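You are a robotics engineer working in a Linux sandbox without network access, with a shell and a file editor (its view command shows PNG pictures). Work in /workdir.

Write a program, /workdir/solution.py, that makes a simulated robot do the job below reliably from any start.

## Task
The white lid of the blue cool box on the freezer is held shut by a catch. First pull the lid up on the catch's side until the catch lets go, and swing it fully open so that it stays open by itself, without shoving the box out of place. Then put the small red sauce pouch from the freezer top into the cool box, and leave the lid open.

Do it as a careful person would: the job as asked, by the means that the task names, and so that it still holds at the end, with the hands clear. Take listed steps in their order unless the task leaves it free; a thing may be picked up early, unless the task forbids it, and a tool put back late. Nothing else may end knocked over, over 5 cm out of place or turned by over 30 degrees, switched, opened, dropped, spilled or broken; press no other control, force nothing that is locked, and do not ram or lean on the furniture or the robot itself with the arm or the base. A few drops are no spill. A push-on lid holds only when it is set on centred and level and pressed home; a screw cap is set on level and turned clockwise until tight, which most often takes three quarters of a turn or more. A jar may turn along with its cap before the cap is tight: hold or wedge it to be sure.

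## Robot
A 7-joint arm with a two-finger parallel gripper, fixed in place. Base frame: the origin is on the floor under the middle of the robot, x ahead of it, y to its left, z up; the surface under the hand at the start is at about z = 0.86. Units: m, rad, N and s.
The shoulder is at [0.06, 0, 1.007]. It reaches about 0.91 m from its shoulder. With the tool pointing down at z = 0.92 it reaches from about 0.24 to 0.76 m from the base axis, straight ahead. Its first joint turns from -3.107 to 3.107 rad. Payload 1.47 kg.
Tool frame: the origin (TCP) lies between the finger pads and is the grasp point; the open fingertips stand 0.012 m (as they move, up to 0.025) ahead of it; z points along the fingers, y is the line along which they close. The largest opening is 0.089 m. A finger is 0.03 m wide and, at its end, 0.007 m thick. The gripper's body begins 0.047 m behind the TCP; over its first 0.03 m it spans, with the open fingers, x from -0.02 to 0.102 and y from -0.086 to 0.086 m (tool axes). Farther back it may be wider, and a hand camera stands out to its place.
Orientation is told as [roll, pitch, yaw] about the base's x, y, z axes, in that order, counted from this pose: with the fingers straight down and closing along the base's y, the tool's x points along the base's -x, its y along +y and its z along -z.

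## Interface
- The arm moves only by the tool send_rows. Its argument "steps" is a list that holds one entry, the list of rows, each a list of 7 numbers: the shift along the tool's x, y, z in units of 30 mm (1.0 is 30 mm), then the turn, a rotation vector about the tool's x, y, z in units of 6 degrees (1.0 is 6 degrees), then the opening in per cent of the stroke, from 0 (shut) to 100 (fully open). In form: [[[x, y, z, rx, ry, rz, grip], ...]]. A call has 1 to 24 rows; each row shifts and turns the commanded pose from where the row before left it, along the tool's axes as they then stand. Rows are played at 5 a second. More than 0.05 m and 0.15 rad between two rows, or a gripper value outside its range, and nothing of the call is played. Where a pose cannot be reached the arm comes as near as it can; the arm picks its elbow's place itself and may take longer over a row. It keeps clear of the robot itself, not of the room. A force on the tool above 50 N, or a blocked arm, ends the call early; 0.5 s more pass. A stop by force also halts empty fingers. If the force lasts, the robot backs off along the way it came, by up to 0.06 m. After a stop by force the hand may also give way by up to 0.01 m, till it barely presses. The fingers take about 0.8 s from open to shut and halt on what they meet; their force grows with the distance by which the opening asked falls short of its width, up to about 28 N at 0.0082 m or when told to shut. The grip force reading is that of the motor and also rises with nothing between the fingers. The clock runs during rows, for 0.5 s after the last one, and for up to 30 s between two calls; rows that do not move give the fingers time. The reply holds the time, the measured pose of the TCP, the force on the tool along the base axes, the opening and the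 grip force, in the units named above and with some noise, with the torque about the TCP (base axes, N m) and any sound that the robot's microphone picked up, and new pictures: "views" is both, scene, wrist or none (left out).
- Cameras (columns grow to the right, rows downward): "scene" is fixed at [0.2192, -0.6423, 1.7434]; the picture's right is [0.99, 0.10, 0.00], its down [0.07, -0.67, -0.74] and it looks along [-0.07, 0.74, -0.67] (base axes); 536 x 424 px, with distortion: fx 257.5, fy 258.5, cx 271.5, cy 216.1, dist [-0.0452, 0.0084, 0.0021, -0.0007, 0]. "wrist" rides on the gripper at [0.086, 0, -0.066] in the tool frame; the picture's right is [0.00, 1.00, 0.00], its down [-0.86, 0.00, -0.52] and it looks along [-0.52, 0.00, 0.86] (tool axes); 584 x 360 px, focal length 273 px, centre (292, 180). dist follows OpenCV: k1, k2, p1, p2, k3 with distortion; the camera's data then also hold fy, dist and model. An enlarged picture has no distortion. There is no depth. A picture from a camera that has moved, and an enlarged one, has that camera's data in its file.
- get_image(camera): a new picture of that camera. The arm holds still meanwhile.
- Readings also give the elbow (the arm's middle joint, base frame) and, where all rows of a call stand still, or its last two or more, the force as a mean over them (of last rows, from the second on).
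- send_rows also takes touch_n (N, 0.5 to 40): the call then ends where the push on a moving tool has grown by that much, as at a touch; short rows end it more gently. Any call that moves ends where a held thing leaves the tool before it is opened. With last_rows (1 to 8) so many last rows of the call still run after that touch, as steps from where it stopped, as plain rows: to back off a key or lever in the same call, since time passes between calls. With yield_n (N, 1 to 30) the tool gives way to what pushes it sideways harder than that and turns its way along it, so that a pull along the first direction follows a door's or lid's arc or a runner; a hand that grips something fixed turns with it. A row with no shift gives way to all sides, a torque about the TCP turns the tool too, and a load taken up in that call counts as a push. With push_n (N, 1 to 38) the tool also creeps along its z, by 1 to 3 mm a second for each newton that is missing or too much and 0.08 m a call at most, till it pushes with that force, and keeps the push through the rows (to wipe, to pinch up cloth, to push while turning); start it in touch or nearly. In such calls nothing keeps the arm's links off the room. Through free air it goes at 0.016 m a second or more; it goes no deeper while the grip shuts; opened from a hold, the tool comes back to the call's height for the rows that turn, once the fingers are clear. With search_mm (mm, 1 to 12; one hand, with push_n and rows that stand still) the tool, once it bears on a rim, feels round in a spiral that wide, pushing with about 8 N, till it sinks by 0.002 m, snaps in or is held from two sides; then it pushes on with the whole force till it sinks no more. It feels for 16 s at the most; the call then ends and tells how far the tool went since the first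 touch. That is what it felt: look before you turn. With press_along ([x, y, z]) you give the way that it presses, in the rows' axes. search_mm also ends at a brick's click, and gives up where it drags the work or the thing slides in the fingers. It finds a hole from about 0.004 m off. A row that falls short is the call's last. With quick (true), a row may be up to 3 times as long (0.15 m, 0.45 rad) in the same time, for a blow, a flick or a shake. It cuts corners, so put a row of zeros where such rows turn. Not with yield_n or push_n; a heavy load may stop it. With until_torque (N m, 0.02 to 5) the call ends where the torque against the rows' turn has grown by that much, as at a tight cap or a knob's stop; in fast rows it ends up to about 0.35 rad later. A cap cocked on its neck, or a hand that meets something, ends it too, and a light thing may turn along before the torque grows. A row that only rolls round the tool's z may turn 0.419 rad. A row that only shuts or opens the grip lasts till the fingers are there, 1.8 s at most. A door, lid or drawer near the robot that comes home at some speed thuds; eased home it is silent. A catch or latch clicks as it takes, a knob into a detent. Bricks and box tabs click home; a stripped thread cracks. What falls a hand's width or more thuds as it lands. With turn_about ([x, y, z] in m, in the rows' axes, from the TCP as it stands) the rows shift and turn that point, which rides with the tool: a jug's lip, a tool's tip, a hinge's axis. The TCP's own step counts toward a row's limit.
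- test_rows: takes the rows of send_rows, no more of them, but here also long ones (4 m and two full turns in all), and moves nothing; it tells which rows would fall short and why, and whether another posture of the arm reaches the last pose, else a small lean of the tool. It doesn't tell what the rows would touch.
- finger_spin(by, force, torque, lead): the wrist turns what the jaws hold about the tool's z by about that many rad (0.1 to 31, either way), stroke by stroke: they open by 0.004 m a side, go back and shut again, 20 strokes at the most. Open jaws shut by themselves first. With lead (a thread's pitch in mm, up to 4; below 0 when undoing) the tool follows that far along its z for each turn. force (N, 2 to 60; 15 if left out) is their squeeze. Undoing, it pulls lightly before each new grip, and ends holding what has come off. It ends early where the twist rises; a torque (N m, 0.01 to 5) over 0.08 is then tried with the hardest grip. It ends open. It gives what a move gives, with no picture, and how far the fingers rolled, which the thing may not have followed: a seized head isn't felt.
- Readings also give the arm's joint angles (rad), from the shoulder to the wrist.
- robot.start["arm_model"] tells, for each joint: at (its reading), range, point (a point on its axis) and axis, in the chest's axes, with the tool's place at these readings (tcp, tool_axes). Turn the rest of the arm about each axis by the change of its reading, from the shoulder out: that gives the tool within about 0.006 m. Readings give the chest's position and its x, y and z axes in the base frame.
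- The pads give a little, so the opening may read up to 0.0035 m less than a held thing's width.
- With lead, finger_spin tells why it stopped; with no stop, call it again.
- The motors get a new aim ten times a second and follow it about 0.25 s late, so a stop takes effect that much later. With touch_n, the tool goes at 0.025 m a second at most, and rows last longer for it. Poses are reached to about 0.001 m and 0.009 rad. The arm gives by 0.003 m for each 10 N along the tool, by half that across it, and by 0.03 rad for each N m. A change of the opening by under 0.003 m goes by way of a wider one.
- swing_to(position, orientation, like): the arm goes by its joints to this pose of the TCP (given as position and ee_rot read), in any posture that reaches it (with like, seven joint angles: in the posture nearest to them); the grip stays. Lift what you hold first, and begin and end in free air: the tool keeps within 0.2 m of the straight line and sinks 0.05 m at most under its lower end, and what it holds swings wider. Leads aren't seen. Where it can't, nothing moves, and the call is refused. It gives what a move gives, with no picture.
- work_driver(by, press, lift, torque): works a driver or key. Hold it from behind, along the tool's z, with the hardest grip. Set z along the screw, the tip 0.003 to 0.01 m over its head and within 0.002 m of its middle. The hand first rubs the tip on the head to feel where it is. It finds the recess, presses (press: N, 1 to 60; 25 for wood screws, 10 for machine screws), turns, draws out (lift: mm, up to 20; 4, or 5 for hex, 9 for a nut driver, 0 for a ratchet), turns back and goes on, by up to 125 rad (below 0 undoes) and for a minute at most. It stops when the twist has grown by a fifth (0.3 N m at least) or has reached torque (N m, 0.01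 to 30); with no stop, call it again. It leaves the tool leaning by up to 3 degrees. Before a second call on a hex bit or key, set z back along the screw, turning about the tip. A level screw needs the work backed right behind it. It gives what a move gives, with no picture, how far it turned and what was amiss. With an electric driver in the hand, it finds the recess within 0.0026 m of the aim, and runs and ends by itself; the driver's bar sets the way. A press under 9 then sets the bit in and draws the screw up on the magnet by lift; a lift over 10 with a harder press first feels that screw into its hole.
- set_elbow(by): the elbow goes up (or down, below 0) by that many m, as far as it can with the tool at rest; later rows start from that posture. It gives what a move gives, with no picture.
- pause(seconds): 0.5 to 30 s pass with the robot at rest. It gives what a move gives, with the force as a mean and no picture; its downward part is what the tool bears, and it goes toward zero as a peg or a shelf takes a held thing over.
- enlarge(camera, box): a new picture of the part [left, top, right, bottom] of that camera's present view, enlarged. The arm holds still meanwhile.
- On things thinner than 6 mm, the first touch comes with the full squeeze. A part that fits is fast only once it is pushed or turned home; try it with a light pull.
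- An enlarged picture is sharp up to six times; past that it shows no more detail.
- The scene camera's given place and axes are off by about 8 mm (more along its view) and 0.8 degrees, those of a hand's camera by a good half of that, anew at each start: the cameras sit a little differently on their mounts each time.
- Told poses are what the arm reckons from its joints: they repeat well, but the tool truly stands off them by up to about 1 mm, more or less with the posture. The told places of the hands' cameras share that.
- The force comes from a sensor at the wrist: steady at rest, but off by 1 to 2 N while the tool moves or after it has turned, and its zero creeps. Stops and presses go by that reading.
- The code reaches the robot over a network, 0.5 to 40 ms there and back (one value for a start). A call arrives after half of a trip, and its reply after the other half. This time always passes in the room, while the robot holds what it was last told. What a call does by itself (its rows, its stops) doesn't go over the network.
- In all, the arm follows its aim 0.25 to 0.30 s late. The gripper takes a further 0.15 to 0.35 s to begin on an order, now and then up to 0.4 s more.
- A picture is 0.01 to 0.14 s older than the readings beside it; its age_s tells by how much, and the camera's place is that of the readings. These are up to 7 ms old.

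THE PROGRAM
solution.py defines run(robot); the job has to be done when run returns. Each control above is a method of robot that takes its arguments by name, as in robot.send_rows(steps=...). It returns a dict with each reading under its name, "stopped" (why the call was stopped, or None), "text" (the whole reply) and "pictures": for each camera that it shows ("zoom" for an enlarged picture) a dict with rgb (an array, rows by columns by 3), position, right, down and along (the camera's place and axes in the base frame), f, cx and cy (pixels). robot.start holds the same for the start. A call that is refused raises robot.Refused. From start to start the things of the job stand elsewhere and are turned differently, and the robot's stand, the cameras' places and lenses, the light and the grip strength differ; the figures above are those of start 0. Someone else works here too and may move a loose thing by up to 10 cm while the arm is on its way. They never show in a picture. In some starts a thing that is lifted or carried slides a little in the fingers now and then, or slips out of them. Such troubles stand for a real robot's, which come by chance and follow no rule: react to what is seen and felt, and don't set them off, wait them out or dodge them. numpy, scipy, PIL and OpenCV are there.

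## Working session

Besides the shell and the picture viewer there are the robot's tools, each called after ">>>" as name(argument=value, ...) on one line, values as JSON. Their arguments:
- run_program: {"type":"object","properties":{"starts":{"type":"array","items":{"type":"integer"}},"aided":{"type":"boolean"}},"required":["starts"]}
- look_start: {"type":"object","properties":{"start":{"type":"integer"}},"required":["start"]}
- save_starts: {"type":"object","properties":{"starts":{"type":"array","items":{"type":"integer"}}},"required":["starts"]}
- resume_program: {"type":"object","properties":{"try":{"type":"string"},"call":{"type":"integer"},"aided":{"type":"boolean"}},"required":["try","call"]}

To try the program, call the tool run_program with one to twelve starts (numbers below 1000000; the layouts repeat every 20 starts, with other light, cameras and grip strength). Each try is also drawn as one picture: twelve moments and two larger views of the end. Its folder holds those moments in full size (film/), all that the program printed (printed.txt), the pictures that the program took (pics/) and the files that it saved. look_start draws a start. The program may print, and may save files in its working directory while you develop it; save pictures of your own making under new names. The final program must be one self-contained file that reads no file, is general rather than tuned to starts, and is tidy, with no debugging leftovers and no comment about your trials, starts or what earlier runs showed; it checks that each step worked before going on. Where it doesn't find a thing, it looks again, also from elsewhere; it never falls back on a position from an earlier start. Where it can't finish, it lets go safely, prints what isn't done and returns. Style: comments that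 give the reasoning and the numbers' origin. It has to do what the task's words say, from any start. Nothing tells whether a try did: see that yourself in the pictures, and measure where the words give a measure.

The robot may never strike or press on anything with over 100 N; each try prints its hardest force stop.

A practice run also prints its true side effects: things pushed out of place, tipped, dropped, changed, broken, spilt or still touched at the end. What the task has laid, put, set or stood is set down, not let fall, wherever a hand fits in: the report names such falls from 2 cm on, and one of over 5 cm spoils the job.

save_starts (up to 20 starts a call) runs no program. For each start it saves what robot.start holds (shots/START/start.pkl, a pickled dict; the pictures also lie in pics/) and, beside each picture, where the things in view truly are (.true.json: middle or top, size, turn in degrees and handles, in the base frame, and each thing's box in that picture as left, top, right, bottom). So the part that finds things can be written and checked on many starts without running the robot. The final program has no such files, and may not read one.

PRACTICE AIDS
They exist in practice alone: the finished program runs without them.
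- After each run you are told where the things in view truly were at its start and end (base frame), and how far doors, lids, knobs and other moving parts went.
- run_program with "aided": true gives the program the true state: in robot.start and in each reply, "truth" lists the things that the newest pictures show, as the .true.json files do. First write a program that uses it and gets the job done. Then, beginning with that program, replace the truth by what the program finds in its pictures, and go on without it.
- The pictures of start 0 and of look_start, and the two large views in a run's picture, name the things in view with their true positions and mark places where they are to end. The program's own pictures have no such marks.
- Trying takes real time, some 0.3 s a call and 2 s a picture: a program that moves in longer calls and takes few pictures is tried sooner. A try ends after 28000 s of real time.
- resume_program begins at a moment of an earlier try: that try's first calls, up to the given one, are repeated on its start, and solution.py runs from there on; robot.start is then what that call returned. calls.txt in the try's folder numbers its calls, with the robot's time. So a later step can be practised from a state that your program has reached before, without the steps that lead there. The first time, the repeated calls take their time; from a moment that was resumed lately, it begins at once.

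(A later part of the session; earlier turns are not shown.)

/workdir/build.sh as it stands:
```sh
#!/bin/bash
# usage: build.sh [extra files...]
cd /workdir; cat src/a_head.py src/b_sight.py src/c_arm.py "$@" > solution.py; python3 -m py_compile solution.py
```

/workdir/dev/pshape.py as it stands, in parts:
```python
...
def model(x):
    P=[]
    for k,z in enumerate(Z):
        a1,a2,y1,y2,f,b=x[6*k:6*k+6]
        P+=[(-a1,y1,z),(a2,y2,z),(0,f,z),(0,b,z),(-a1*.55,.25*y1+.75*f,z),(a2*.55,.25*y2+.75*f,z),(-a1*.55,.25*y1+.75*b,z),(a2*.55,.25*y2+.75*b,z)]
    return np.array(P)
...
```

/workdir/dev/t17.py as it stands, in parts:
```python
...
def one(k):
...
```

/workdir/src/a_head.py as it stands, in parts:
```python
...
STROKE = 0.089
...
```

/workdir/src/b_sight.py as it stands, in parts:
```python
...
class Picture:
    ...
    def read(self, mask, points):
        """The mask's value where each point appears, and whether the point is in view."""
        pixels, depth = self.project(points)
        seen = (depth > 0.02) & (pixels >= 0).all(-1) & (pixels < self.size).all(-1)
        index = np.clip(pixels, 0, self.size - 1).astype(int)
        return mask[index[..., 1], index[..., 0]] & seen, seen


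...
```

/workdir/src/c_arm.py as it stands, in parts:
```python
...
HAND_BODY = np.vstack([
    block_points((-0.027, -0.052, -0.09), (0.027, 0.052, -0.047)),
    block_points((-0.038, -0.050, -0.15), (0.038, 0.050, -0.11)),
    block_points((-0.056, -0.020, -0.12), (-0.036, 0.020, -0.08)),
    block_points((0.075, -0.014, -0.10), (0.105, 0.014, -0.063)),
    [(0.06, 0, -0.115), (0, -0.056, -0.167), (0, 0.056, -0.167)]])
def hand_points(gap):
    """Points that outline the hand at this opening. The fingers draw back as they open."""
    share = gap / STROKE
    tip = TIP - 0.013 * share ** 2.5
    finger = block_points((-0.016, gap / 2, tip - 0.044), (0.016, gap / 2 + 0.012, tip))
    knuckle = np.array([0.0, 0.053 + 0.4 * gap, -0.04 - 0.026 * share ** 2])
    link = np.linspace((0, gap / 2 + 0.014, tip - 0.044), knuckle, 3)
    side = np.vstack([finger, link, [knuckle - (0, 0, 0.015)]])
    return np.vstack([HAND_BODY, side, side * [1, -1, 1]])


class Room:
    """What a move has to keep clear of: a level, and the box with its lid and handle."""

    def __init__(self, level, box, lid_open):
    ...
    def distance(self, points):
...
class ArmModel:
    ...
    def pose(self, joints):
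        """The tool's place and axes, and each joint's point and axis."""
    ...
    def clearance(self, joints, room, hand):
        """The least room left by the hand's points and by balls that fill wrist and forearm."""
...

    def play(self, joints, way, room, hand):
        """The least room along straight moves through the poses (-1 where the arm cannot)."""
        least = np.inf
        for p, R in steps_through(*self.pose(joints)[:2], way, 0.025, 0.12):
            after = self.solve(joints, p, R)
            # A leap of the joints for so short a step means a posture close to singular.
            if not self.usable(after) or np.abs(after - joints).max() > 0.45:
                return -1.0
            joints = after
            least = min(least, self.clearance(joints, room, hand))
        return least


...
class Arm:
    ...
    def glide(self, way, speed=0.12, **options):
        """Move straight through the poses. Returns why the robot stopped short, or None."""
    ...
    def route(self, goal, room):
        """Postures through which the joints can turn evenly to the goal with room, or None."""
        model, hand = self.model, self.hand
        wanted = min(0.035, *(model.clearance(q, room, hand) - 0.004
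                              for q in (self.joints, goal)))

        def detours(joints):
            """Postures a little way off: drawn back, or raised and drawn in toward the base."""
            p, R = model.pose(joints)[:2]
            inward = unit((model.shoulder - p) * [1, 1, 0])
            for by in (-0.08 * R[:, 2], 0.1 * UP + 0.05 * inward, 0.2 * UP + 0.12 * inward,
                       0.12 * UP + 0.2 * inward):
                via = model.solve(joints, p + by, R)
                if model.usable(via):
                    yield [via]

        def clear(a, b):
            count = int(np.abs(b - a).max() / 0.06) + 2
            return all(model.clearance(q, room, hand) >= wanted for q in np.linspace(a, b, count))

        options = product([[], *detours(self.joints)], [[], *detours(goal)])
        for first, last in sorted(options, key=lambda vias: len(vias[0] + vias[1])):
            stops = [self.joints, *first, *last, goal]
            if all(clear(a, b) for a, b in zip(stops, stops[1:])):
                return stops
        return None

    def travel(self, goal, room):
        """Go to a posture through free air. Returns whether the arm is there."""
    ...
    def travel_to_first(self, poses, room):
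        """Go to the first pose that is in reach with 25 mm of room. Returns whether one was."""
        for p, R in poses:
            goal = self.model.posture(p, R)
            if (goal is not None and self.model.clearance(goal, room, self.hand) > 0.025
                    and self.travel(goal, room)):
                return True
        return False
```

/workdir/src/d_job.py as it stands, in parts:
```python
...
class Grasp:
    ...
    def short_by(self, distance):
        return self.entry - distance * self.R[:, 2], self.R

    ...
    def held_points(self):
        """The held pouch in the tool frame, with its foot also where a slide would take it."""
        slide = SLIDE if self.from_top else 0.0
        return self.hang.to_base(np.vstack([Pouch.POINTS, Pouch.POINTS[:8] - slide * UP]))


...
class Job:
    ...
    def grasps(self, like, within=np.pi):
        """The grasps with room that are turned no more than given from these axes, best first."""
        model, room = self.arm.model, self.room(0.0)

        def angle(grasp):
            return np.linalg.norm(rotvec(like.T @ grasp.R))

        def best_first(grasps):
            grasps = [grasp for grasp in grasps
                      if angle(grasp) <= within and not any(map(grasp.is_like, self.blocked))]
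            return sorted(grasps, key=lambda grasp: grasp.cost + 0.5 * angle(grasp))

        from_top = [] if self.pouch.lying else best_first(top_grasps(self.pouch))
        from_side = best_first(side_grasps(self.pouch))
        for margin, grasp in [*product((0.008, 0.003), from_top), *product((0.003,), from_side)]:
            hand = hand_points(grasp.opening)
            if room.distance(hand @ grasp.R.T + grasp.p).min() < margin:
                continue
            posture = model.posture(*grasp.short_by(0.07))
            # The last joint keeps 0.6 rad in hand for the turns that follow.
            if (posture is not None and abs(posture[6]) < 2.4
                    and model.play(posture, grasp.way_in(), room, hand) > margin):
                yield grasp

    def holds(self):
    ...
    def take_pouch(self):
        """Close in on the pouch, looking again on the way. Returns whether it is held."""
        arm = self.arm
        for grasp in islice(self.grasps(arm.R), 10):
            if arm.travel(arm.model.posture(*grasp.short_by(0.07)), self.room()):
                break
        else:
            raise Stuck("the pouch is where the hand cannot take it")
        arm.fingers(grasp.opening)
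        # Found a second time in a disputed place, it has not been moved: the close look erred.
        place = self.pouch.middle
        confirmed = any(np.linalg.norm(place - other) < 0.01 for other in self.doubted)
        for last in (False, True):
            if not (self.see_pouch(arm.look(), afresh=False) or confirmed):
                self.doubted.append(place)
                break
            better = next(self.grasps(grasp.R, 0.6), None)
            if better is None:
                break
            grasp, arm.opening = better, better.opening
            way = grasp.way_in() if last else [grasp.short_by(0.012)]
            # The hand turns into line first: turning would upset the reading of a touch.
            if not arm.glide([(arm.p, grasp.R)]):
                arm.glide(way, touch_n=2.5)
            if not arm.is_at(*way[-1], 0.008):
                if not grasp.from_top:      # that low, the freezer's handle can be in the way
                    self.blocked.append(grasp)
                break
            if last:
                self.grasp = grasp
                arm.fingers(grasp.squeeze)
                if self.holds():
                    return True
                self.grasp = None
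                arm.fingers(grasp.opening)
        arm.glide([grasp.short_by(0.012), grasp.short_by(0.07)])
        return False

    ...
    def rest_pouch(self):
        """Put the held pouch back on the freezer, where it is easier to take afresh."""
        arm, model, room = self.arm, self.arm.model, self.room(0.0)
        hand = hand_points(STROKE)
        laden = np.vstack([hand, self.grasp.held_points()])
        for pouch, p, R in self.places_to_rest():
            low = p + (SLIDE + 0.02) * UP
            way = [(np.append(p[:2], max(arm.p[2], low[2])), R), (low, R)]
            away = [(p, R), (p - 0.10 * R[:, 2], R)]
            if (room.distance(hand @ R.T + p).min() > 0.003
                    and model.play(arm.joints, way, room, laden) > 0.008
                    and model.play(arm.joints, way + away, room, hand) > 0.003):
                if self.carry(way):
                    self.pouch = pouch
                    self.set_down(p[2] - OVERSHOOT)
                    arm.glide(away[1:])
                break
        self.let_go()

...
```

```bash
cd /workdir && cut -c1-230 runs/024_start113/log.txt
```

```text
 #1 send_ t1.6 p[ 0.433 -0.009  1.333] F[-0.2, 0.0, -0.4] gap 0.0888 q[2.5, -0.4, -1.6, 0.5, -0.7, 2.5, -2.8]
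 #2 send_ t3.2 p[0.27  0.001 1.343] F[-0.4, 0.1, -0.2] gap 0.0888 q[1.6, -0.6, -0.5, 1.1, -0.5, 2.5, -2.4]
 #3 pause F[-0.27, -0.16, -0.28]
 #4 pic wrist
 #5 pic scene
>> fit_box (0.0s) [0.457 0.281] 0.1 share 0.97 n=2
>> fit_box (0.1s) [0.408 0.336] 89.7 share 0.53 n=2
>> fit_box (0.1s) [0.408 0.336] 89.7 share 0.53 n=2
>> fit_box (0.0s) [0.457 0.281] 180.1 share 0.97 n=2
>> survey (3.9s) None
 #6 send_ t9.5 p[0.27  0.001 1.343] F[0.0, -0.4, 0.0] gap 0.0888 q[1.6, -0.6, -0.5, 1.1, -0.5, 2.5, -2.4]
 #7 swing t11.0 p[0.234 0.046 1.323] F[0.0, -0.4, 0.1] gap 0.0888 q[1.0, -0.5, -0.4, 1.3, -0.1, 2.5, -2.3]
 #8 swing t12.4 p[0.273 0.078 1.286] F[0.0, -0.5, -0.3] gap 0.0888 q[0.3, -0.3, -0.3, 1.4, 0.3, 2.4, -2.1]
 #9 swing t13.9 p[0.355 0.039 1.262] F[-0.4, -0.2, -0.1] gap 0.0888 q[-0.3, -0.1, -0.2, 1.5, 0.8, 2.3, -2.0]
 #10 swing t15.3 p[ 0.415 -0.106  1.261] F[-0.1, -0.6, -0.4] gap 0.0888 q[-0.5, 0.0, -0.4, 1.6, 1.2, 2.3, -1.9]
 #11 swing t16.6 p[ 0.458 -0.076  1.298] F[-0.1, -0.5, -0.7] gap 0.0888 q[-0.7, 0.2, -0.0, 1.3, 1.2, 2.3, -1.8]
 #12 pause F[-0.26, -0.53, -0.54]
 #13 pic wrist
>> rim_shows (0.0s) False
>> fit_box (0.0s) [0.458 0.278] 0.3 share 0.90 n=1
>> box_is_there (0.0s) True
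>> study_box (0.1s) 
 #14 send_ t20.0 p[ 0.458 -0.076  1.298] F[-0.4, -0.5, -0.7] gap 0.0000 q[-0.7, 0.2, -0.0, 1.2, 1.2, 2.3, -1.8]
 #15 swing t21.4 p[ 0.473 -0.044  1.221] F[-0.1, -0.8, -0.5] gap 0.0000 q[-0.7, 0.2, -0.0, 1.6, 1.2, 2.2, -1.2]
 #16 swing t22.8 p[0.459 0.005 1.135] F[0.3, -1.1, -0.4] gap 0.0000 q[-0.6, 0.1, -0.0, 2.0, 1.2, 2.1, -0.6]
 #17 pause F[0.07, -1.13, -0.41]
 #18 pic wrist
>> box_is_there (0.0s) True
 #19 send_ t28.4 p[0.459 0.106 1.135] F[-0.1, -0.1, -0.1] gap 0.0000 q[-0.5, -0.0, 0.1, 2.2, 1.3, 1.9, -0.6]
 #20 send_ t32.1 p[0.459 0.126 1.135] F[0.0, -0.4, 0.0] gap 0.0000 q[-0.5, -0.1, 0.1, 2.2, 1.4, 1.9, -0.6] STOP stopped in row 16: the force on the tool changed by as much 
>> touch_box (0.1s) True
>> touch_box (0.1s) [0.458 0.279] 0.3
 #21 send_ t32.8 p[0.459 0.124 1.135] F[-0.1, 0.0, -0.2] gap 0.0000 q[-0.5, -0.1, 0.1, 2.2, 1.4, 1.9, -0.6]
 #22 pause F[-0.01, -0.09, 0.15]
 #23 send_ t35.6 p[0.458 0.125 1.162] F[0.2, 1.3, -2.9] gap 0.0000 q[-0.5, -0.1, 0.1, 2.2, 1.4, 1.9, -0.5]
 #24 pause F[-0.23, 1.32, -2.93]
 #25 send_ t42.0 p[0.455 0.202 1.315] F[0.9, -1.0, -1.2] gap 0.0000 q[-0.4, -0.4, 0.2, 2.1, 1.7, 1.7, -0.2]
 #26 send_ t47.4 p[0.451 0.358 1.389] F[0.1, 0.2, -0.8] gap 0.0000 q[-0.3, -0.5, 0.6, 2.0, 2.0, 1.0, -0.0]
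 #27 send_ t48.8 p[0.45  0.387 1.392] F[0.3, 0.2, -0.1] gap 0.0000 q[-0.3, -0.5, 0.7, 1.9, 2.0, 1.0, -0.0]
 #28 send_ t50.3 p[0.451 0.287 1.392] F[-0.2, 0.8, 0.0] gap 0.0000 q[-0.3, -0.6, 0.4, 2.1, 1.9, 1.2, 0.0]
>> lift_lid (0.0s) None
 #29 send_ t52.9 p[0.451 0.287 1.392] F[-0.2, 0.2, -0.2] gap 0.0888 q[-0.3, -0.6, 0.4, 2.1, 1.9, 1.2, 0.0]
 #30 swing t54.3 p[0.491 0.171 1.375] F[-0.1, 0.4, -0.1] gap 0.0888 q[-0.5, -0.4, 0.2, 1.9, 1.7, 1.6, -0.6]
 #31 swing t55.8 p[0.485 0.031 1.324] F[-0.2, 0.2, -0.4] gap 0.0888 q[-0.7, -0.2, 0.1, 1.8, 1.4, 1.9, -1.3]
 #32 swing t57.4 p[ 0.417 -0.108  1.262] F[-0.5, 0.5, 0.0] gap 0.0888 q[-0.8, 0.0, -0.1, 1.6, 1.2, 2.3, -1.9]
 #33 pause F[-0.18, 0.54, -0.1]
 #34 pic wrist
>> rim_shows (0.0s) True
>> fit_box (0.0s) [0.458 0.277] 0.7 share 1.00 n=1
>> box_is_there (0.0s) True
>> study_box (0.1s) 
>> open_lid (0.3s) 
>> fit_pouch (0.1s) [0.397 0.068] 186.9 miss [[-5, -1]]
 #35 send_ t59.9 p[ 0.417 -0.107  1.262] F[-0.2, 0.7, -0.2] gap 0.0888 q[-0.8, 0.0, -0.1, 1.6, 1.2, 2.3, -1.9]
 #36 swing t61.4 p[ 0.428 -0.015  1.198] F[-0.3, 0.7, 0.0] gap 0.0888 q[-0.5, -0.1, -0.1, 1.7, 0.8, 2.0, -1.3]
 #37 swing t62.9 p[0.426 0.033 1.17 ] F[-0.5, 0.2, 0.4] gap 0.0888 q[-0.1, -0.3, -0.0, 1.8, 0.4, 1.7, -0.6]
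 #38 swing t64.5 p[0.437 0.076 1.199] F[-0.4, 0.6, 0.1] gap 0.0888 q[0.2, -0.5, 0.0, 1.9, 0.0, 1.4, 0.0]
 #39 pause F[-0.36, 0.48, 0.06]
 #40 pic wrist
>> fit_pouch (0.1s) [0.398 0.065] 7.4 miss [[-1, 3]]
>> find_pouch (0.1s) True
 #41 swing t66.9 p[0.427 0.066 1.087] F[-0.6, -0.2, 0.6] gap 0.0888 q[0.2, -0.2, -0.0, 1.9, 0.0, 1.6, 0.0] STOP the force on the tool passed its limit at 50 N (the readings
 #42 swing t67.9 p[0.424 0.056 1.069] F[-0.4, 0.1, 0.6] gap 0.0888 q[0.1, -0.1, -0.1, 1.9, 0.1, 1.7, -0.1]
 #43 send_ t69.8 p[0.424 0.056 1.069] F[-0.4, 0.2, 0.2] gap 0.0499 q[0.1, -0.1, -0.1, 1.9, 0.1, 1.7, -0.1]
 #44 pause F[-0.34, 0.2, 0.27]
 #45 pic wrist
>> fit_pouch (0.1s) [0.397 0.066] 8.9 miss [[-1, 3], [-5, -1]]
 #46 send_ t72.0 p[0.424 0.055 1.069] F[-0.3, -0.1, 0.6] gap 0.0499 q[0.2, -0.2, -0.0, 1.9, -0.0, 1.7, -0.0]
 #47 send_ t74.9 p[0.406 0.067 1.014] F[0.2, 0.3, 0.0] gap 0.0499 q[0.2, -0.2, 0.0, 2.1, 0.0, 1.5, 0.0]
 #48 pause F[0.09, 0.27, 0.0]
 #49 pic wrist
>> fit_pouch (0.1s) [0.396 0.066] 189.2 miss [[-1, 3], [-5, -1], [-4, -1]]
 #50 send_ t77.5 p[0.406 0.067 1.014] F[0.0, 0.5, -0.1] gap 0.0499 q[0.1, -0.4, -0.1, 2.3, 0.3, 1.3, -0.2]
 #51 send_ t81.0 p[0.396 0.066 0.943] F[0.0, 0.0, 0.5] gap 0.0499 q[0.1, -0.4, -0.1, 2.5, 0.3, 1.1, -0.3]
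 #52 send_ t83.4 p[0.396 0.066 0.943] F[0.3, -0.2, 0.0] gap 0.0072 q[0.1, -0.4, -0.1, 2.5, 0.3, 1.1, -0.3]
>> take_pouch (0.5s) True
 #53 send_ t84.8 p[0.398 0.019 1.04 ] F[0.5, -0.5, -1.8] gap 0.0024 q[0.0, -0.4, -0.1, 2.3, 0.2, 1.4, -0.3]
>> carry (0.0s) True
>> lift_pouch (0.0s) False
>> places_to_rest (0.0s) 
 #54 send_ t86.1 p[ 0.43  -0.051  1.031] F[0.1, -0.1, -1.1] gap 0.0016 q[-0.0, -0.3, -0.2, 2.2, 0.2, 1.3, -0.3]
>> carry (0.0s) True
 #55 pause F[0.06, 0.02, -1.3]
 #56 send_ t91.0 p[ 0.43  -0.051  0.965] F[-0.1, -0.4, 0.0] gap 0.0016 q[-0.0, -0.3, -0.2, 2.3, 0.2, 1.2, -0.4] STOP stopped in row 16: the force on the tool changed by as much 
 #57 pause F[-0.2, -0.41, 0.25]
 #58 send_ t94.2 p[ 0.43  -0.05   0.965] F[-0.2, -0.2, 0.1] gap 0.0749 q[-0.0, -0.3, -0.2, 2.3, 0.2, 1.2, -0.3]
 #59 pause F[0.0, -0.25, 0.06]
 #60 send_ t96.7 p[ 0.429 -0.061  1.004] F[0.8, 0.0, -0.2] gap 0.0749 q[-0.0, -0.3, -0.2, 2.2, 0.2, 1.3, -0.3]
 #61 pause F[0.13, -0.26, -0.07]
>> set_down (0.0s) None
 #62 send_ t98.7 p[ 0.429 -0.078  1.039] F[0.3, 0.1, -0.1] gap 0.0749 q[-0.1, -0.3, -0.3, 2.1, 0.2, 1.4, -0.4]
>> rest_pouch (0.0s) None
>> stow_pouch (0.7s) False
 #63 send_ t100.9 p[ 0.429 -0.078  1.039] F[0.1, 0.0, 0.0] gap 0.0888 q[-0.1, -0.3, -0.3, 2.1, 0.2, 1.4, -0.4]
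 #64 swing t102.2 p[ 0.427 -0.069  1.088] F[0.2, -0.2, -0.2] gap 0.0888 q[-0.3, -0.2, -0.2, 2.0, 0.5, 1.7, -0.9]
 #65 swing t103.6 p[ 0.433 -0.074  1.166] F[0.2, 0.1, -0.3] gap 0.0888 q[-0.6, -0.1, -0.1, 1.8, 0.8, 2.0, -1.4]
 #66 swing t104.9 p[ 0.416 -0.108  1.262] F[0.0, 0.1, -0.8] gap 0.0888 q[-0.7, 0.0, -0.3, 1.6, 1.2, 2.3, -1.9]
 #67 pause F[0.16, 0.04, -0.79]
 #68 pic wrist
>> rim_shows (0.0s) True
>> fit_box (0.0s) [0.458 0.279] 0.7 share 1.00 n=1
>> box_is_there (0.0s) True
>> study_box (0.1s) 
>> open_lid (0.1s) 
>> fit_pouch (0.1s) [ 0.431 -0.06 ] 180.3 miss [[-1, 0]]
 #69 send_ t107.4 p[ 0.416 -0.108  1.262] F[0.1, 0.1, -0.8] gap 0.0888 q[-0.7, 0.0, -0.3, 1.6, 1.2, 2.3, -1.9]
 #70 swing t108.9 p[ 0.431 -0.067  1.196] F[0.3, 0.0, -0.4] gap 0.0888 q[-0.5, -0.1, -0.1, 1.7, 0.8, 2.0, -1.3]
 #71 swing t110.3 p[ 0.443 -0.065  1.167] F[-0.3, 0.2, -0.5] gap 0.0888 q[-0.4, -0.2, -0.1, 1.7, 0.4, 1.7, -0.6]
 #72 swing t111.8 p[ 0.47  -0.067  1.199] F[0.3, -0.3, -0.3] gap 0.0888 q[-0.2, -0.4, 0.0, 1.8, 0.0, 1.4, -0.0]
 #73 pause F[0.05, -0.04, -0.15]
 #74 pic wrist
>> fit_pouch (0.1s) [ 0.431 -0.06 ] 9.8 miss [[-4, 0]]
>> find_pouch (0.1s) True
 #75 swing t114.1 p[ 0.43  -0.06   1.073] F[-0.3, -0.3, 0.1] gap 0.0888 q[-0.1, -0.4, -0.0, 2.1, -0.0, 1.4, -0.3]
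 #76 send_ t116.1 p[ 0.43  -0.06   1.073] F[0.0, 0.0, 0.1] gap 0.0496 q[-0.1, -0.4, -0.0, 2.1, -0.0, 1.4, -0.3]
 #77 pause F[0.01, 0.01, 0.31]
 #78 pic wrist
>> fit_pouch (0.1s) [ 0.431 -0.06 ] 9.4 miss [[-4, 0], [-7, -1]]
 #79 send_ t118.0 p[ 0.43  -0.06   1.073] F[0.2, 0.0, 0.4] gap 0.0496 q[-0.1, -0.4, -0.0, 2.1, -0.0, 1.4, -0.3]
 #80 send_ t120.9 p[ 0.431 -0.06   1.015] F[-0.3, -0.2, 0.2] gap 0.0496 q[-0.1, -0.3, -0.0, 2.2, -0.0, 1.2, -0.3]
 #81 pause F[-0.27, 0.02, -0.17]
 #82 pic wrist
>> fit_pouch (0.1s) [ 0.431 -0.06 ] 189.1 miss [[-4, 0], [-7, -1], [-9, -2]]
 #83 send_ t122.9 p[ 0.431 -0.06   1.015] F[-0.3, 0.0, -0.1] gap 0.0496 q[-0.1, -0.3, -0.0, 2.2, -0.0, 1.2, -0.3]
 #84 send_ t126.3 p[ 0.431 -0.06   0.943] F[0.2, 0.2, 0.0] gap 0.0496 q[-0.1, -0.3, -0.0, 2.4, -0.0, 1.0, -0.3]
 #85 send_ t128.4 p[ 0.431 -0.06   0.943] F[0.0, 0.1, 0.4] gap 0.0080 q[-0.1, -0.3, -0.0, 2.4, -0.0, 1.0, -0.3]
>> take_pouch (0.5s) True
 #86 send_ t129.8 p[ 0.431 -0.06   1.039] F[0.1, 0.0, -1.9] gap 0.0072 q[-0.1, -0.3, -0.0, 2.2, -0.0, 1.3, -0.3]
>> carry (0.0s) True
>> lift_pouch (0.0s) True
>> plan_carry (0.0s) 
 #87 send_ t134.4 p[0.437 0.28  1.322] F[-0.1, 0.4, -1.3] gap 0.0072 q[0.4, 0.2, 0.4, 0.7, -0.1, 2.0, 0.2]
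>> carry (0.0s) True
 #88 pause F[0.08, 0.1, -1.76]
 #89 pic wrist
>> fit_rim (0.0s) [0.458 0.277] -0.4 moved 0.005
 #90 send_ t138.1 p[0.437 0.279 1.051] F[0.3, 0.5, -1.3] gap 0.0072 q[0.3, -0.0, 0.4, 1.8, 0.0, 1.3, 0.1]
>> carry (0.0s) True
 #91 pause F[0.02, 0.17, -1.46]
 #92 send_ t143.3 p[0.438 0.279 0.972] F[0.0, -0.3, 0.4] gap 0.0072 q[0.3, -0.0, 0.4, 2.0, 0.0, 1.1, 0.1] STOP stopped in row 18: the force on the tool changed by as much 
 #93 pause F[0.09, -0.05, 0.2]
 #94 send_ t146.6 p[0.437 0.279 0.971] F[0.0, 0.0, -0.1] gap 0.0749 q[0.3, -0.0, 0.4, 2.0, 0.0, 1.1, 0.1]
 #95 pause F[-0.01, -0.13, -0.25]
 #96 send_ t149.1 p[0.438 0.279 1.011] F[0.2, 0.2, 0.0] gap 0.0749 q[0.3, -0.0, 0.4, 1.9, 0.0, 1.2, 0.1]
 #97 pause F[0.08, -0.13, -0.41]
>> set_down (0.0s) None
 #98 send_ t153.7 p[0.439 0.28  1.321] F[-0.1, -0.6, -0.1] gap 0.0749 q[0.4, 0.2, 0.4, 0.7, -0.1, 2.0, 0.2]
>> put_pouch (0.2s) None
 #99 swing t155.2 p[0.42  0.291 1.305] F[-0.4, 0.2, 0.0] gap 0.0749 q[0.5, -0.2, 0.2, 1.3, -0.1, 1.6, 0.1]
 #100 swing t156.7 p[0.406 0.243 1.246] F[0.2, -0.1, -0.6] gap 0.0749 q[0.6, -0.6, 0.0, 2.0, 0.0, 1.1, -0.0]
 #101 pause F[-0.04, 0.13, -0.53]
 #102 pic wrist
>> pouch_in_box (0.1s) True
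>> stow_pouch (0.8s) True
 #103 send_ t159.5 p[0.406 0.243 1.246] F[0.0, -0.2, -0.8] gap 0.0888 q[0.6, -0.6, 0.0, 2.0, 0.0, 1.1, -0.0]
 #104 swing t160.9 p[0.461 0.12  1.197] F[0.1, -0.3, -0.2] gap 0.0888 q[0.1, -0.3, -0.0, 1.8, 0.4, 1.5, -0.6]
 #105 swing t162.4 p[ 0.473 -0.011  1.221] F[0.0, -0.3, -0.6] gap 0.0888 q[-0.4, 0.0, -0.1, 1.5, 0.8, 2.0, -1.2]
 #106 swing t163.8 p[ 0.406 -0.185  1.28 ] F[0.2, -0.1, -1.2] gap 0.0888 q[-1.0, 0.3, -0.1, 1.3, 1.2, 2.4, -1.8]
 #107 swing t165.1 p[ 0.417 -0.108  1.262] F[0.2, -0.1, -0.5] gap 0.0888 q[-0.9, 0.0, -0.0, 1.6, 1.2, 2.3, -1.9]
 #108 pause F[0.18, 0.03, -0.7]
 #109 pic wrist
>> rim_shows (0.0s) True
>> fit_box (0.0s) [0.458 0.279] 0.6 share 1.00 n=1
>> box_is_there (0.0s) True
>> study_box (0.1s) 
>> open_lid (0.1s) 
```

```bash
cd /workdir && cat dev/t13.py; echo ------; cat dev/t17.py
```

```text
exec(open('dev/t6.py').read().split("\nif __name__")[0])
from multiprocessing import Pool
def one(k):
    rng=np.random.default_rng(k); i=k%20; lying=int(sys.argv[1])
    x,y,yaw=rng.uniform(-.14,.12),rng.uniform(-.6,-.15),rng.uniform(0,2*np.pi)
    if len(sys.argv)>3: y=rng.uniform(-.3,-.15)
    mk=lambda b:Pouch(*b.to_base([x,y,0])[:2],yaw+b.numbers[2],lying)
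    t0=time.process_time(); res=[]
    for n in range(4):
        job,a,M,at=setup(i,mk)
        if n==0:
            gap=-job.box.to_own(job.pouch.to_base(Pouch.POINTS))[:,1].max()-.122; r=np.hypot(*job.pouch.middle[:2])
            if gap<0: return None
        try:
            gr=take(job,a,M,at)
            if gr is None: res.append('NOGRASP'); break
            w=job.plan_carry()
            if w is not None: res.append('%.3f ok'%(w[2]-TOP_Z)); break
            done=[]; job.set_down=lambda z:(done.append(a.joints),setattr(job,'grasp',None)); job.let_go=lambda:None; job.rest_pouch()
            if not done: res.append('NOREST'); break
            res.append('lay' if job.pouch.lying else 'stand'); po=job.pouch; mk=lambda b:po
        except Stuck as e: res.append('ERR'+str(e)); break
    return ' '.join(res),i,round(x,2),round(y,2),int(np.degrees(yaw)),round(gap,3),round(r,2),round(time.process_time()-t0,1)
R=[r for r in Pool(2).map(one,range(int(sys.argv[2]))) if r]
from collections import Counter
print(Counter(r[0] for r in R), 'max cpu',max(r[-1] for r in R))
for r in sorted(R,key=lambda r:(r[0],r[4]))[:400]:
    if not r[0].endswith('ok'): print(*r)
------
# routes between all the stations of the job
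exec(open('dev/t6.py').read().split("\nif __name__")[0])
from multiprocessing import Pool
from collections import Counter
def one(k):
    rng=np.random.default_rng(k); i=k%20; C=Counter()
    job,a,M,at=setup(i)
    if k>=20:
        job.box=Box(*(job.box.numbers+[*rng.uniform(-.05,.05,2),rng.uniform(-.15,.15)]))
    box=job.box; a.opening=STROKE
    def ok(views,room,margin=.025):
        for p,R in views:
            g=M.posture(p,R)
            if g is not None and M.clearance(g,room,a.hand)>margin: yield g
    def go(name,q,views,room):
        at(q); good=any(a.route(g,room) for g in ok(views,room)); C[name+(' ok' if good else ' FAIL')]+=1
    ins=list(ok(views_into(box,job.outward(box.origin)),job.room()))
    C['n in %d'%len(ins)]+=1
    fronts=list(islice(ok(front_views(box),job.room()),1))
    for q in ins[:3]: go('in>front',q,front_views(box),job.room())
    for q in fronts: go('front>in',q,views_into(box,job.outward(box.origin)),job.room())
    for _ in range(2):
        job.pouch=Pouch(*box.to_base([rng.uniform(-.12,.12),rng.uniform(-.6,-.17),0])[:2],rng.uniform(0,7),rng.random()<.4)
        t=job.pouch.middle
        for q in fronts: go('front>top',q,top_views(t,job.outward(t),.38),job.room(.16))
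        tops=list(islice(ok(top_views(t,job.outward(t),.38),job.room(.16)),1))
        for q in tops:
            go('top>in',q,views_into(box,job.outward(box.origin)),job.room()); at(q)
            gr=take(job,a,M,at)
            if gr is None: C['nograsp']+=1; continue
            lifted=a.joints; w=job.plan_carry(); a.opening=STROKE
            pre=M.posture(*gr.short_by(.07))
            go('pre>front',pre,front_views(box),job.room())
            go('lifted>in',lifted,views_into(box,job.outward(box.origin)),job.room())
            go('lifted>front',lifted,front_views(box),job.room())
            if w:
                at(lifted); a.glide(w[0]); h=a.joints; a.opening=RELEASE
                go('hover>in',h,views_into(box,job.outward(box.origin)),job.room()); a.opening=STROKE
                go('hover>front',h,front_views(box),job.room())
            else: C['noplan']+=1
    return C
T=Counter()
for c in Pool(2).map(one,range(int(sys.argv[1]))): T+=c
for k in sorted(T): print(k,T[k])
```

```bash
cd /workdir && cat dev/t6.py; ./build.sh src/d_job.py; (time python dev/t13.py 0 300 near) 2>&1 | tail -40;  (time python dev/t13.py 0 200) 2>&1 | tail -20; (time python dev/t13.py 1 200) 2>&1 | head -3
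```

```text
exec(open('dev/t5.py').read().split("if __name__")[0])
def setup(i,po=None):
    job,p0=world(i); a=job.arm; M=a.model; job.lid_open=True; job.pouch=po(job.box) if po else p0
    def at(q): a.joints=q; a.p,a.R=M.pose(q)[:2]
    at(next(q for q in (M.posture(*v) for v in front_views(job.box)) if q is not None))
    for k,(p,R) in enumerate(top_views(job.pouch.middle,job.outward(job.pouch.middle),.38)):
        g=M.posture(p,R)
        if g is not None and M.clearance(g,job.room(.16),a.hand)>.025 and a.route(g,job.room(.16)): at(g); break
    def glide(way,**k):
        q=a.joints
        for p,R in steps_through(a.p,a.R,way,.025,.12):
            q=M.solve(q,p,R)
            if q is None: raise Stuck('ik')
        at(q)
    a.glide=glide
    return job,a,M,at
def take(job,a,M,at):
    for gr in islice(job.grasps(a.R),10):
        q=M.posture(*gr.short_by(.07))
        if a.route(q,job.room()): break
    else: return None
    at(q); a.glide(gr.way_in()); job.grasp=gr; a.reply=dict(a.reply,finger_gap=.05); job.lift_pouch(); return gr
if __name__=='__main__':
  for i in range(20):
    job,a,M,at=setup(i); t0=time.time(); out=[i]; gr=take(job,a,M,at)
    out+=['grasp cost %.1f'%gr.cost,gr.opening,'tilt %.0f'%np.degrees(np.arccos(min(1,-gr.R[2,2])))]
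    w=job.plan_carry()
    if w: over,down,_=w; out+=['put',job.box.to_own(down[0][0]),(job.box.axes.T@down[0][1])[:,0],'lean %.0f'%np.degrees(np.arccos(min(1,-over[-1][1][2,2])))]
    print(*out,'%.1fs'%(time.time()-t0))
Counter({'0.113 ok': 272, 'NOGRASP': 9, '0.105 ok': 7, '0.095 ok': 4, 'stand 0.113 ok': 2}) max cpu 3.6
NOGRASP 6 -0.14 -0.15 23 0.011 0.39 0.2
NOGRASP 1 -0.01 -0.16 51 0.003 0.47 0.2
NOGRASP 13 -0.14 -0.16 119 0.001 0.34 0.2
NOGRASP 4 -0.11 -0.15 146 0.009 0.43 0.2
NOGRASP 2 -0.13 -0.16 233 0.0 0.35 0.2
NOGRASP 10 0.06 -0.16 309 0.001 0.54 0.2
NOGRASP 15 0.0 -0.15 324 0.005 0.56 0.2
NOGRASP 10 -0.14 -0.15 329 0.007 0.34 0.2
NOGRASP 16 -0.1 -0.16 344 0.018 0.45 0.2

real	0m53.673s
user	1m29.195s
sys	0m0.329s
Counter({'0.113 ok': 194, 'NOGRASP': 1, '0.095 ok': 1, '0.105 ok': 1}) max cpu 3.8
NOGRASP 5 0.03 -0.15 34 0.008 0.56 0.2

real	0m21.815s
user	0m40.188s
sys	0m0.163s
Counter({'0.105 ok': 171, '0.095 ok': 15, '0.085 ok': 2, 'NOGRASP': 1}) max cpu 5.1
NOGRASP 10 -0.14 -0.18 282 0.015 0.33 0.1
```

```bash
cd /workdir && python - <<'EOF'
def sub(p,pairs):
    s=open(p).read()
    for old,new in pairs:
        assert s.count(old)==1,old
        s=s.replace(old,new)
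    open(p,'w').write(s)
sub('src/c_arm.py',[
('''    def play(self, joints, way, room, hand):
''','''    def roomy_postures(self, poses, room):
        """Postures for the poses that are in reach and leave the open hand 25 mm of room.

        Only these are fit to end a swing, which is fast and does not stop at a light touch.
        """
        for p, R in poses:
            joints = self.posture(p, R)
            if joints is not None and self.clearance(joints, room, OPEN_HAND) > 0.025:
                yield joints

    def play(self, joints, way, room, hand):
'''),
('''    return np.vstack([HAND_BODY, side, side * [1, -1, 1]])

''','''    return np.vstack([HAND_BODY, side, side * [1, -1, 1]])


OPEN_HAND = hand_points(STROKE)

'''),
('''        model, hand = self.model, self.hand
        wanted = ''','''        model, hand = self.model, self.hand
        # A hand that starts below the level may stay that low, but no nearer the box for that.
        room = Room(min(room.level, (hand @ self.R[2]).min() + self.p[2] - 0.035),
                    room.box, room.lid_open)
        wanted = '''),
('''        """Go to the first pose that is in reach with 25 mm of room. Returns whether one was."""
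        for p, R in poses:
            goal = self.model.posture(p, R)
            if (goal is not None and self.model.clearance(goal, room, self.hand) > 0.025
                    and self.travel(goal, room)):
                return True
        return False
''','''        """Go to the first pose that is in reach and has room. Returns whether there was one."""
        return any(self.travel(goal, room) for goal in self.model.roomy_postures(poses, room))
'''),
])
sub('src/d_job.py',[
('''        """The grasps with room that are turned no more than given from these axes, best first."""
''','''        """The grasps with room that are turned no more than given from these axes, best first.

        Each comes with the posture to begin it from: in line with it and, beside the box, as
        far back as it takes to get the hand clear of the rim.
        """
'''),
('''            posture = model.posture(*grasp.short_by(0.07))
''','''            starts = map(grasp.short_by, (0.07, 0.12, 0.17, 0.22))
            posture = next(model.roomy_postures(starts, self.room()), None)
'''),
('''                yield grasp
''','''                yield grasp, posture
'''),
('''        for grasp in islice(self.grasps(arm.R), 10):
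            if arm.travel(arm.model.posture(*grasp.short_by(0.07)), self.room()):
''','''        for grasp, posture in islice(self.grasps(arm.R), 10):
            if arm.travel(posture, self.room()):
'''),
('''            grasp, arm.opening = better, better.opening
''','''            grasp, posture = better
            arm.opening = grasp.opening
'''),
('''        arm.glide([grasp.short_by(0.012), grasp.short_by(0.07)])
''','''        arm.glide([grasp.short_by(0.012), arm.model.pose(posture)[:2]])
'''),
('''        hand = hand_points(STROKE)
        laden = np.vstack([hand, self.grasp.held_points()])
''','''        laden = np.vstack([OPEN_HAND, self.grasp.held_points()])
'''),
('''            if (room.distance(hand @ R.T + p).min() > 0.003
''','''            if (room.distance(OPEN_HAND @ R.T + p).min() > 0.003
'''),
('''model.play(arm.joints, way + away, room, hand) > 0.003''','''model.play(arm.joints, way + away, room, OPEN_HAND) > 0.003'''),
])
sub('dev/t6.py',[('''    for gr in islice(job.grasps(a.R),10):
        q=M.posture(*gr.short_by(.07))
''','''    for gr,q in islice(job.grasps(a.R),10):
        gr.q=q; gr.back=np.linalg.norm(M.pose(q)[0]-gr.entry)
''')])
sub('dev/t17.py',[("pre=M.posture(*gr.short_by(.07))","pre=gr.q; C['back %.2f'%gr.back]+=1")])
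EOF
./build.sh src/d_job.py; (time python dev/t13.py 0 300 near) 2>&1 | tail -40;  (time python dev/t13.py 0 200) 2>&1 | tail -20; (time python dev/t13.py 1 200) 2>&1 | head -8; python dev/t17.py 100
```

```text
Counter({'0.113 ok': 272, 'NOGRASP': 9, '0.105 ok': 6, '0.095 ok': 5, 'stand 0.113 ok': 2}) max cpu 3.6
NOGRASP 6 -0.14 -0.15 23 0.011 0.39 0.2
NOGRASP 1 -0.01 -0.16 51 0.003 0.47 0.2
NOGRASP 13 -0.14 -0.16 119 0.001 0.34 0.2
NOGRASP 4 -0.11 -0.15 146 0.009 0.43 0.2
NOGRASP 2 -0.13 -0.16 233 0.0 0.35 0.2
NOGRASP 10 0.06 -0.16 309 0.001 0.54 0.2
NOGRASP 15 0.0 -0.15 324 0.005 0.56 0.2
NOGRASP 10 -0.14 -0.15 329 0.007 0.34 0.2
NOGRASP 16 -0.1 -0.16 344 0.018 0.45 0.3

real	0m51.516s
user	1m28.963s
sys	0m0.256s
Counter({'0.113 ok': 194, 'NOGRASP': 1, '0.085 ok': 1, '0.105 ok': 1}) max cpu 3.8
NOGRASP 5 0.03 -0.15 34 0.008 0.56 0.2

real	0m20.805s
user	0m38.304s
sys	0m0.149s
Counter({'0.105 ok': 171, '0.095 ok': 14, '0.085 ok': 3, 'NOGRASP': 1}) max cpu 4.8
NOGRASP 10 -0.14 -0.18 282 0.015 0.33 0.2

real	4m21.141s
user	8m32.229s
sys	0m0.212s
back 0.07 103
back 0.12 75
back 0.17 19
back 0.22 2
front>in ok 100
front>top ok 200
hover>front ok 195
hover>in ok 195
in>front ok 296
lifted>front ok 199
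lifted>in ok 199
n in 2 4
n in 3 40
n in 4 52
n in 5 4
nograsp 1
noplan 4
pre>front ok 199
top>in ok 200
```

```bash
cd /workdir && ./build.sh src/d_job.py dev/wrap.py && cat dev/sum.py
```

```text
# compact summary of the logs of a run: python3 dev/sum.py 013
import sys,glob,re,numpy as np
for d in sorted(glob.glob('/workdir/runs/%s_*'%sys.argv[1]),key=lambda d:int(d.split('start')[1].split('_')[0])):
    try: L=open(d+'/log.txt').read().splitlines()
    except FileNotFoundError: continue
    steps=[];last=None;notes=[];hand=None
    for l in L:
        m=re.match(r'>> (\w+) \(\S+\) ?(.*)',l)
        if m and (m[1]!='touch_box' or 'ERR' in l or '[' in l) and m[1] in('touch_box','lift_lid','find_pouch','take_pouch','rest_pouch','put_pouch','pouch_in_box','set_down','lift_pouch'):
            steps.append({'lift_pouch':'raise'}.get(m[1],m[1].split('_')[0])+('!' if (m[1] in('take_pouch','lift_pouch') and m[2]=='False') else '='+m[2][0] if m[1]=='pouch_in_box' else ''))
        m=re.search(r'#(\d+).* pouch \[(.*?)\] y(\S+) t(\S+)',l)
        if m and 'INHAND' not in l:
            p=np.array(eval(m[2]))
            if last is not None and np.linalg.norm(p-last)>0.008: notes.append('#%s pouch->%s t%s'%(m[1],p,m[4]))
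            last=p; hand=None
        m=re.search(r'#(\d+).*INHAND \[(.*?)\]',l)
        if m:
            h=np.array(m[2].split(),float); last=None
            if hand is None or np.linalg.norm(h-hand)>6: notes.append('#%s hand%s'%(m[1],h.astype(int).tolist())); hand=h
        m=re.search(r'#(\d+).*(STOP.*|REFUSED.*)',l)
        if m and 'changed by as much' not in l and 'force on the tool' not in l: notes.append('#%s %s'%(m[1],m[2][:70]))
        m=re.search(r'#(\d+).*HEARD (.*?)( STOP|$)',l)
        if m and 'click' not in m[2]: notes.append('#%s heard %s'%(m[1],m[2][:40]))
    print(d.split('/')[-1],' '.join(steps),'|','; '.join(notes))
```

>>> run_program(starts=[113,120,133,136,137,139])

```text
start 113: the program ran to its end; ended at 121 s after 76 calls; force stops 0; side effects: none; picture: runs/025_start113/film.png
truly, at the start (base frame, m): cool box lid middle [0.456, 0.277, 1.187], turned to -0.0 degrees (shut 0.0, open 105.0); small chilli sauce pouch middle [0.397, 0.069, 0.92], turned -175.0 degrees; cool box middle [0.458, 0.278, 1.005], turned 0.0 degrees; cool box handle middle [0.454, 0.413, 1.085], turned to -96.0 degrees (shut -96.0, open 96.0)
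truly, at the end (base frame, m): cool box lid middle [0.455, 0.475, 1.268], turned to 105.0 degrees (shut 0.0, open 105.0); small chilli sauce pouch middle [0.43, 0.287, 0.947]; cool box middle [0.458, 0.277, 1.005], turned 0.0 degrees
truly, parts that move: cool box lid turns from 0 (shut) to 105 (open) degrees: -0 at the start, -0 to 105 on the way, 105 at the end; cool box handle turns from -96 (shut) to 96 (open) degrees: -96 at the start, -96 to -96 on the way, -96 at the end; left chest thermostat dial turns from 0 (shut) to 180 (open) degrees: 90 at the start, 90 to 90 on the way, 90 at the end

start 120: the program ran to its end; ended at 134 s after 80 calls; force stops 0; side effects: none; picture: runs/025_start120/film.png
truly, at the start (base frame, m): cool box lid middle [0.506, 0.277, 1.187], turned to -0.0 degrees (shut 0.0, open 105.0); small chilli sauce pouch middle [0.522, 0.095, 0.92], turned -163.0 degrees; cool box middle [0.508, 0.278, 1.005], turned 0.0 degrees
truly, at the end (base frame, m): cool box lid middle [0.505, 0.475, 1.268], turned to 105.0 degrees (shut 0.0, open 105.0); cool box middle [0.508, 0.277, 1.005], turned 0.0 degrees
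truly, parts that move: cool box lid turns from 0 (shut) to 105 (open) degrees: -0 at the start, -0 to 105 on the way, 105 at the end; cool box handle turns from -96 (shut) to 96 (open) degrees: -96 at the start, -96 to -96 on the way, -96 at the end; left freezer lid turns from 0 (shut) to 56 (open) degrees: -0 at the start, -0 to -0 on the way, -0 at the end

start 133: the program ran to its end; ended at 120 s after 76 calls; force stops 0; side effects: none; picture: runs/025_start133/film.png
truly, at the start (base frame, m): cool box lid middle [0.456, 0.277, 1.187], turned to -0.0 degrees (shut 0.0, open 105.0); small chilli sauce pouch middle [0.397, 0.069, 0.92], turned -175.0 degrees; cool box middle [0.458, 0.278, 1.005], turned 0.0 degrees; cool box handle middle [0.454, 0.413, 1.085], turned to -96.0 degrees (shut -96.0, open 96.0)
truly, at the end (base frame, m): cool box lid middle [0.455, 0.475, 1.268], turned to 105.0 degrees (shut 0.0, open 105.0); small chilli sauce pouch middle [0.43, 0.287, 0.947]; cool box middle [0.458, 0.277, 1.005], turned 0.0 degrees
truly, parts that move: cool box lid turns from 0 (shut) to 105 (open) degrees: -0 at the start, -0 to 105 on the way, 105 at the end; cool box handle turns from -96 (shut) to 96 (open) degrees: -96 at the start, -96 to -96 on the way, -96 at the end

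start 136: the program ran to its end; ended at 129 s after 80 calls; force stops 0; side effects: none; picture: runs/025_start136/film.png
truly, at the start (base frame, m): cool box lid middle [0.506, 0.327, 1.187], turned to -0.0 degrees (shut 0.0, open 105.0); small chilli sauce pouch middle [0.499, 0.127, 0.92], turned -133.0 degrees; cool box middle [0.508, 0.328, 1.005], turned 0.0 degrees
truly, at the end (base frame, m): cool box lid middle [0.505, 0.525, 1.268], turned to 105.0 degrees (shut 0.0, open 105.0); cool box middle [0.508, 0.327, 1.005], turned 0.0 degrees
truly, parts that move: cool box lid turns from 0 (shut) to 105 (open) degrees: -0 at the start, -0 to 105 on the way, 105 at the end; cool box handle turns from -96 (shut) to 96 (open) degrees: -96 at the start, -96 to -96 on the way, -96 at the end; left freezer lid turns from 0 (shut) to 56 (open) degrees: -0 at the start, -0 to -0 on the way, -0 at the end

start 137: the program ran to its end; ended at 121 s after 77 calls; force stops 0; side effects: none; picture: runs/025_start137/film.png
truly, at the start (base frame, m): cool box lid middle [0.589, -0.127, 1.187], turned to -0.0 degrees (shut 0.0, open 105.0); small chilli sauce pouch middle [0.416, -0.348, 0.92], turned 67.0 degrees; cool box middle [0.59, -0.127, 1.005], turned -45.0 degrees; cool box handle middle [0.684, -0.029, 1.085], turned to -96.0 degrees (shut -96.0, open 96.0)
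truly, at the end (base frame, m): cool box lid middle [0.729, 0.014, 1.268], turned to 105.0 degrees (shut 0.0, open 105.0); small chilli sauce pouch middle [0.602, -0.109, 0.947]; cool box middle [0.59, -0.128, 1.005], turned -45.0 degrees
truly, parts that move: cool box lid turns from 0 (shut) to 105 (open) degrees: -0 at the start, -0 to 105 on the way, 105 at the end; cool box handle turns from -96 (shut) to 96 (open) degrees: -96 at the start, -96 to -96 on the way, -96 at the end; left freezer lid turns from 0 (shut) to 56 (open) degrees: -0 at the start, -0 to -0 on the way, -0 at the end

start 139: the program ran to its end; ended at 159 s after 105 calls; force stops 0; side effects: none; picture: runs/025_start139/film.png
truly, at the start (base frame, m): cool box lid middle [0.303, 0.483, 1.187], turned to -0.0 degrees (shut 0.0, open 105.0); small chilli sauce pouch middle [0.361, 0.258, 0.92], turned -40.0 degrees; cool box middle [0.304, 0.484, 1.005], turned 45.0 degrees
truly, at the end (base frame, m): cool box lid middle [0.163, 0.623, 1.268], turned to 105.0 degrees (shut 0.0, open 105.0); small chilli sauce pouch middle [0.282, 0.488, 0.947]; cool box middle [0.305, 0.484, 1.005], turned 45.0 degrees
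truly, parts that move: cool box lid turns from 0 (shut) to 105 (open) degrees: -0 at the start, -0 to 105 on the way, 105 at the end; cool box handle turns from -96 (shut) to 96 (open) degrees: -96 at the start, -96 to -96 on the way, -96 at the end
```

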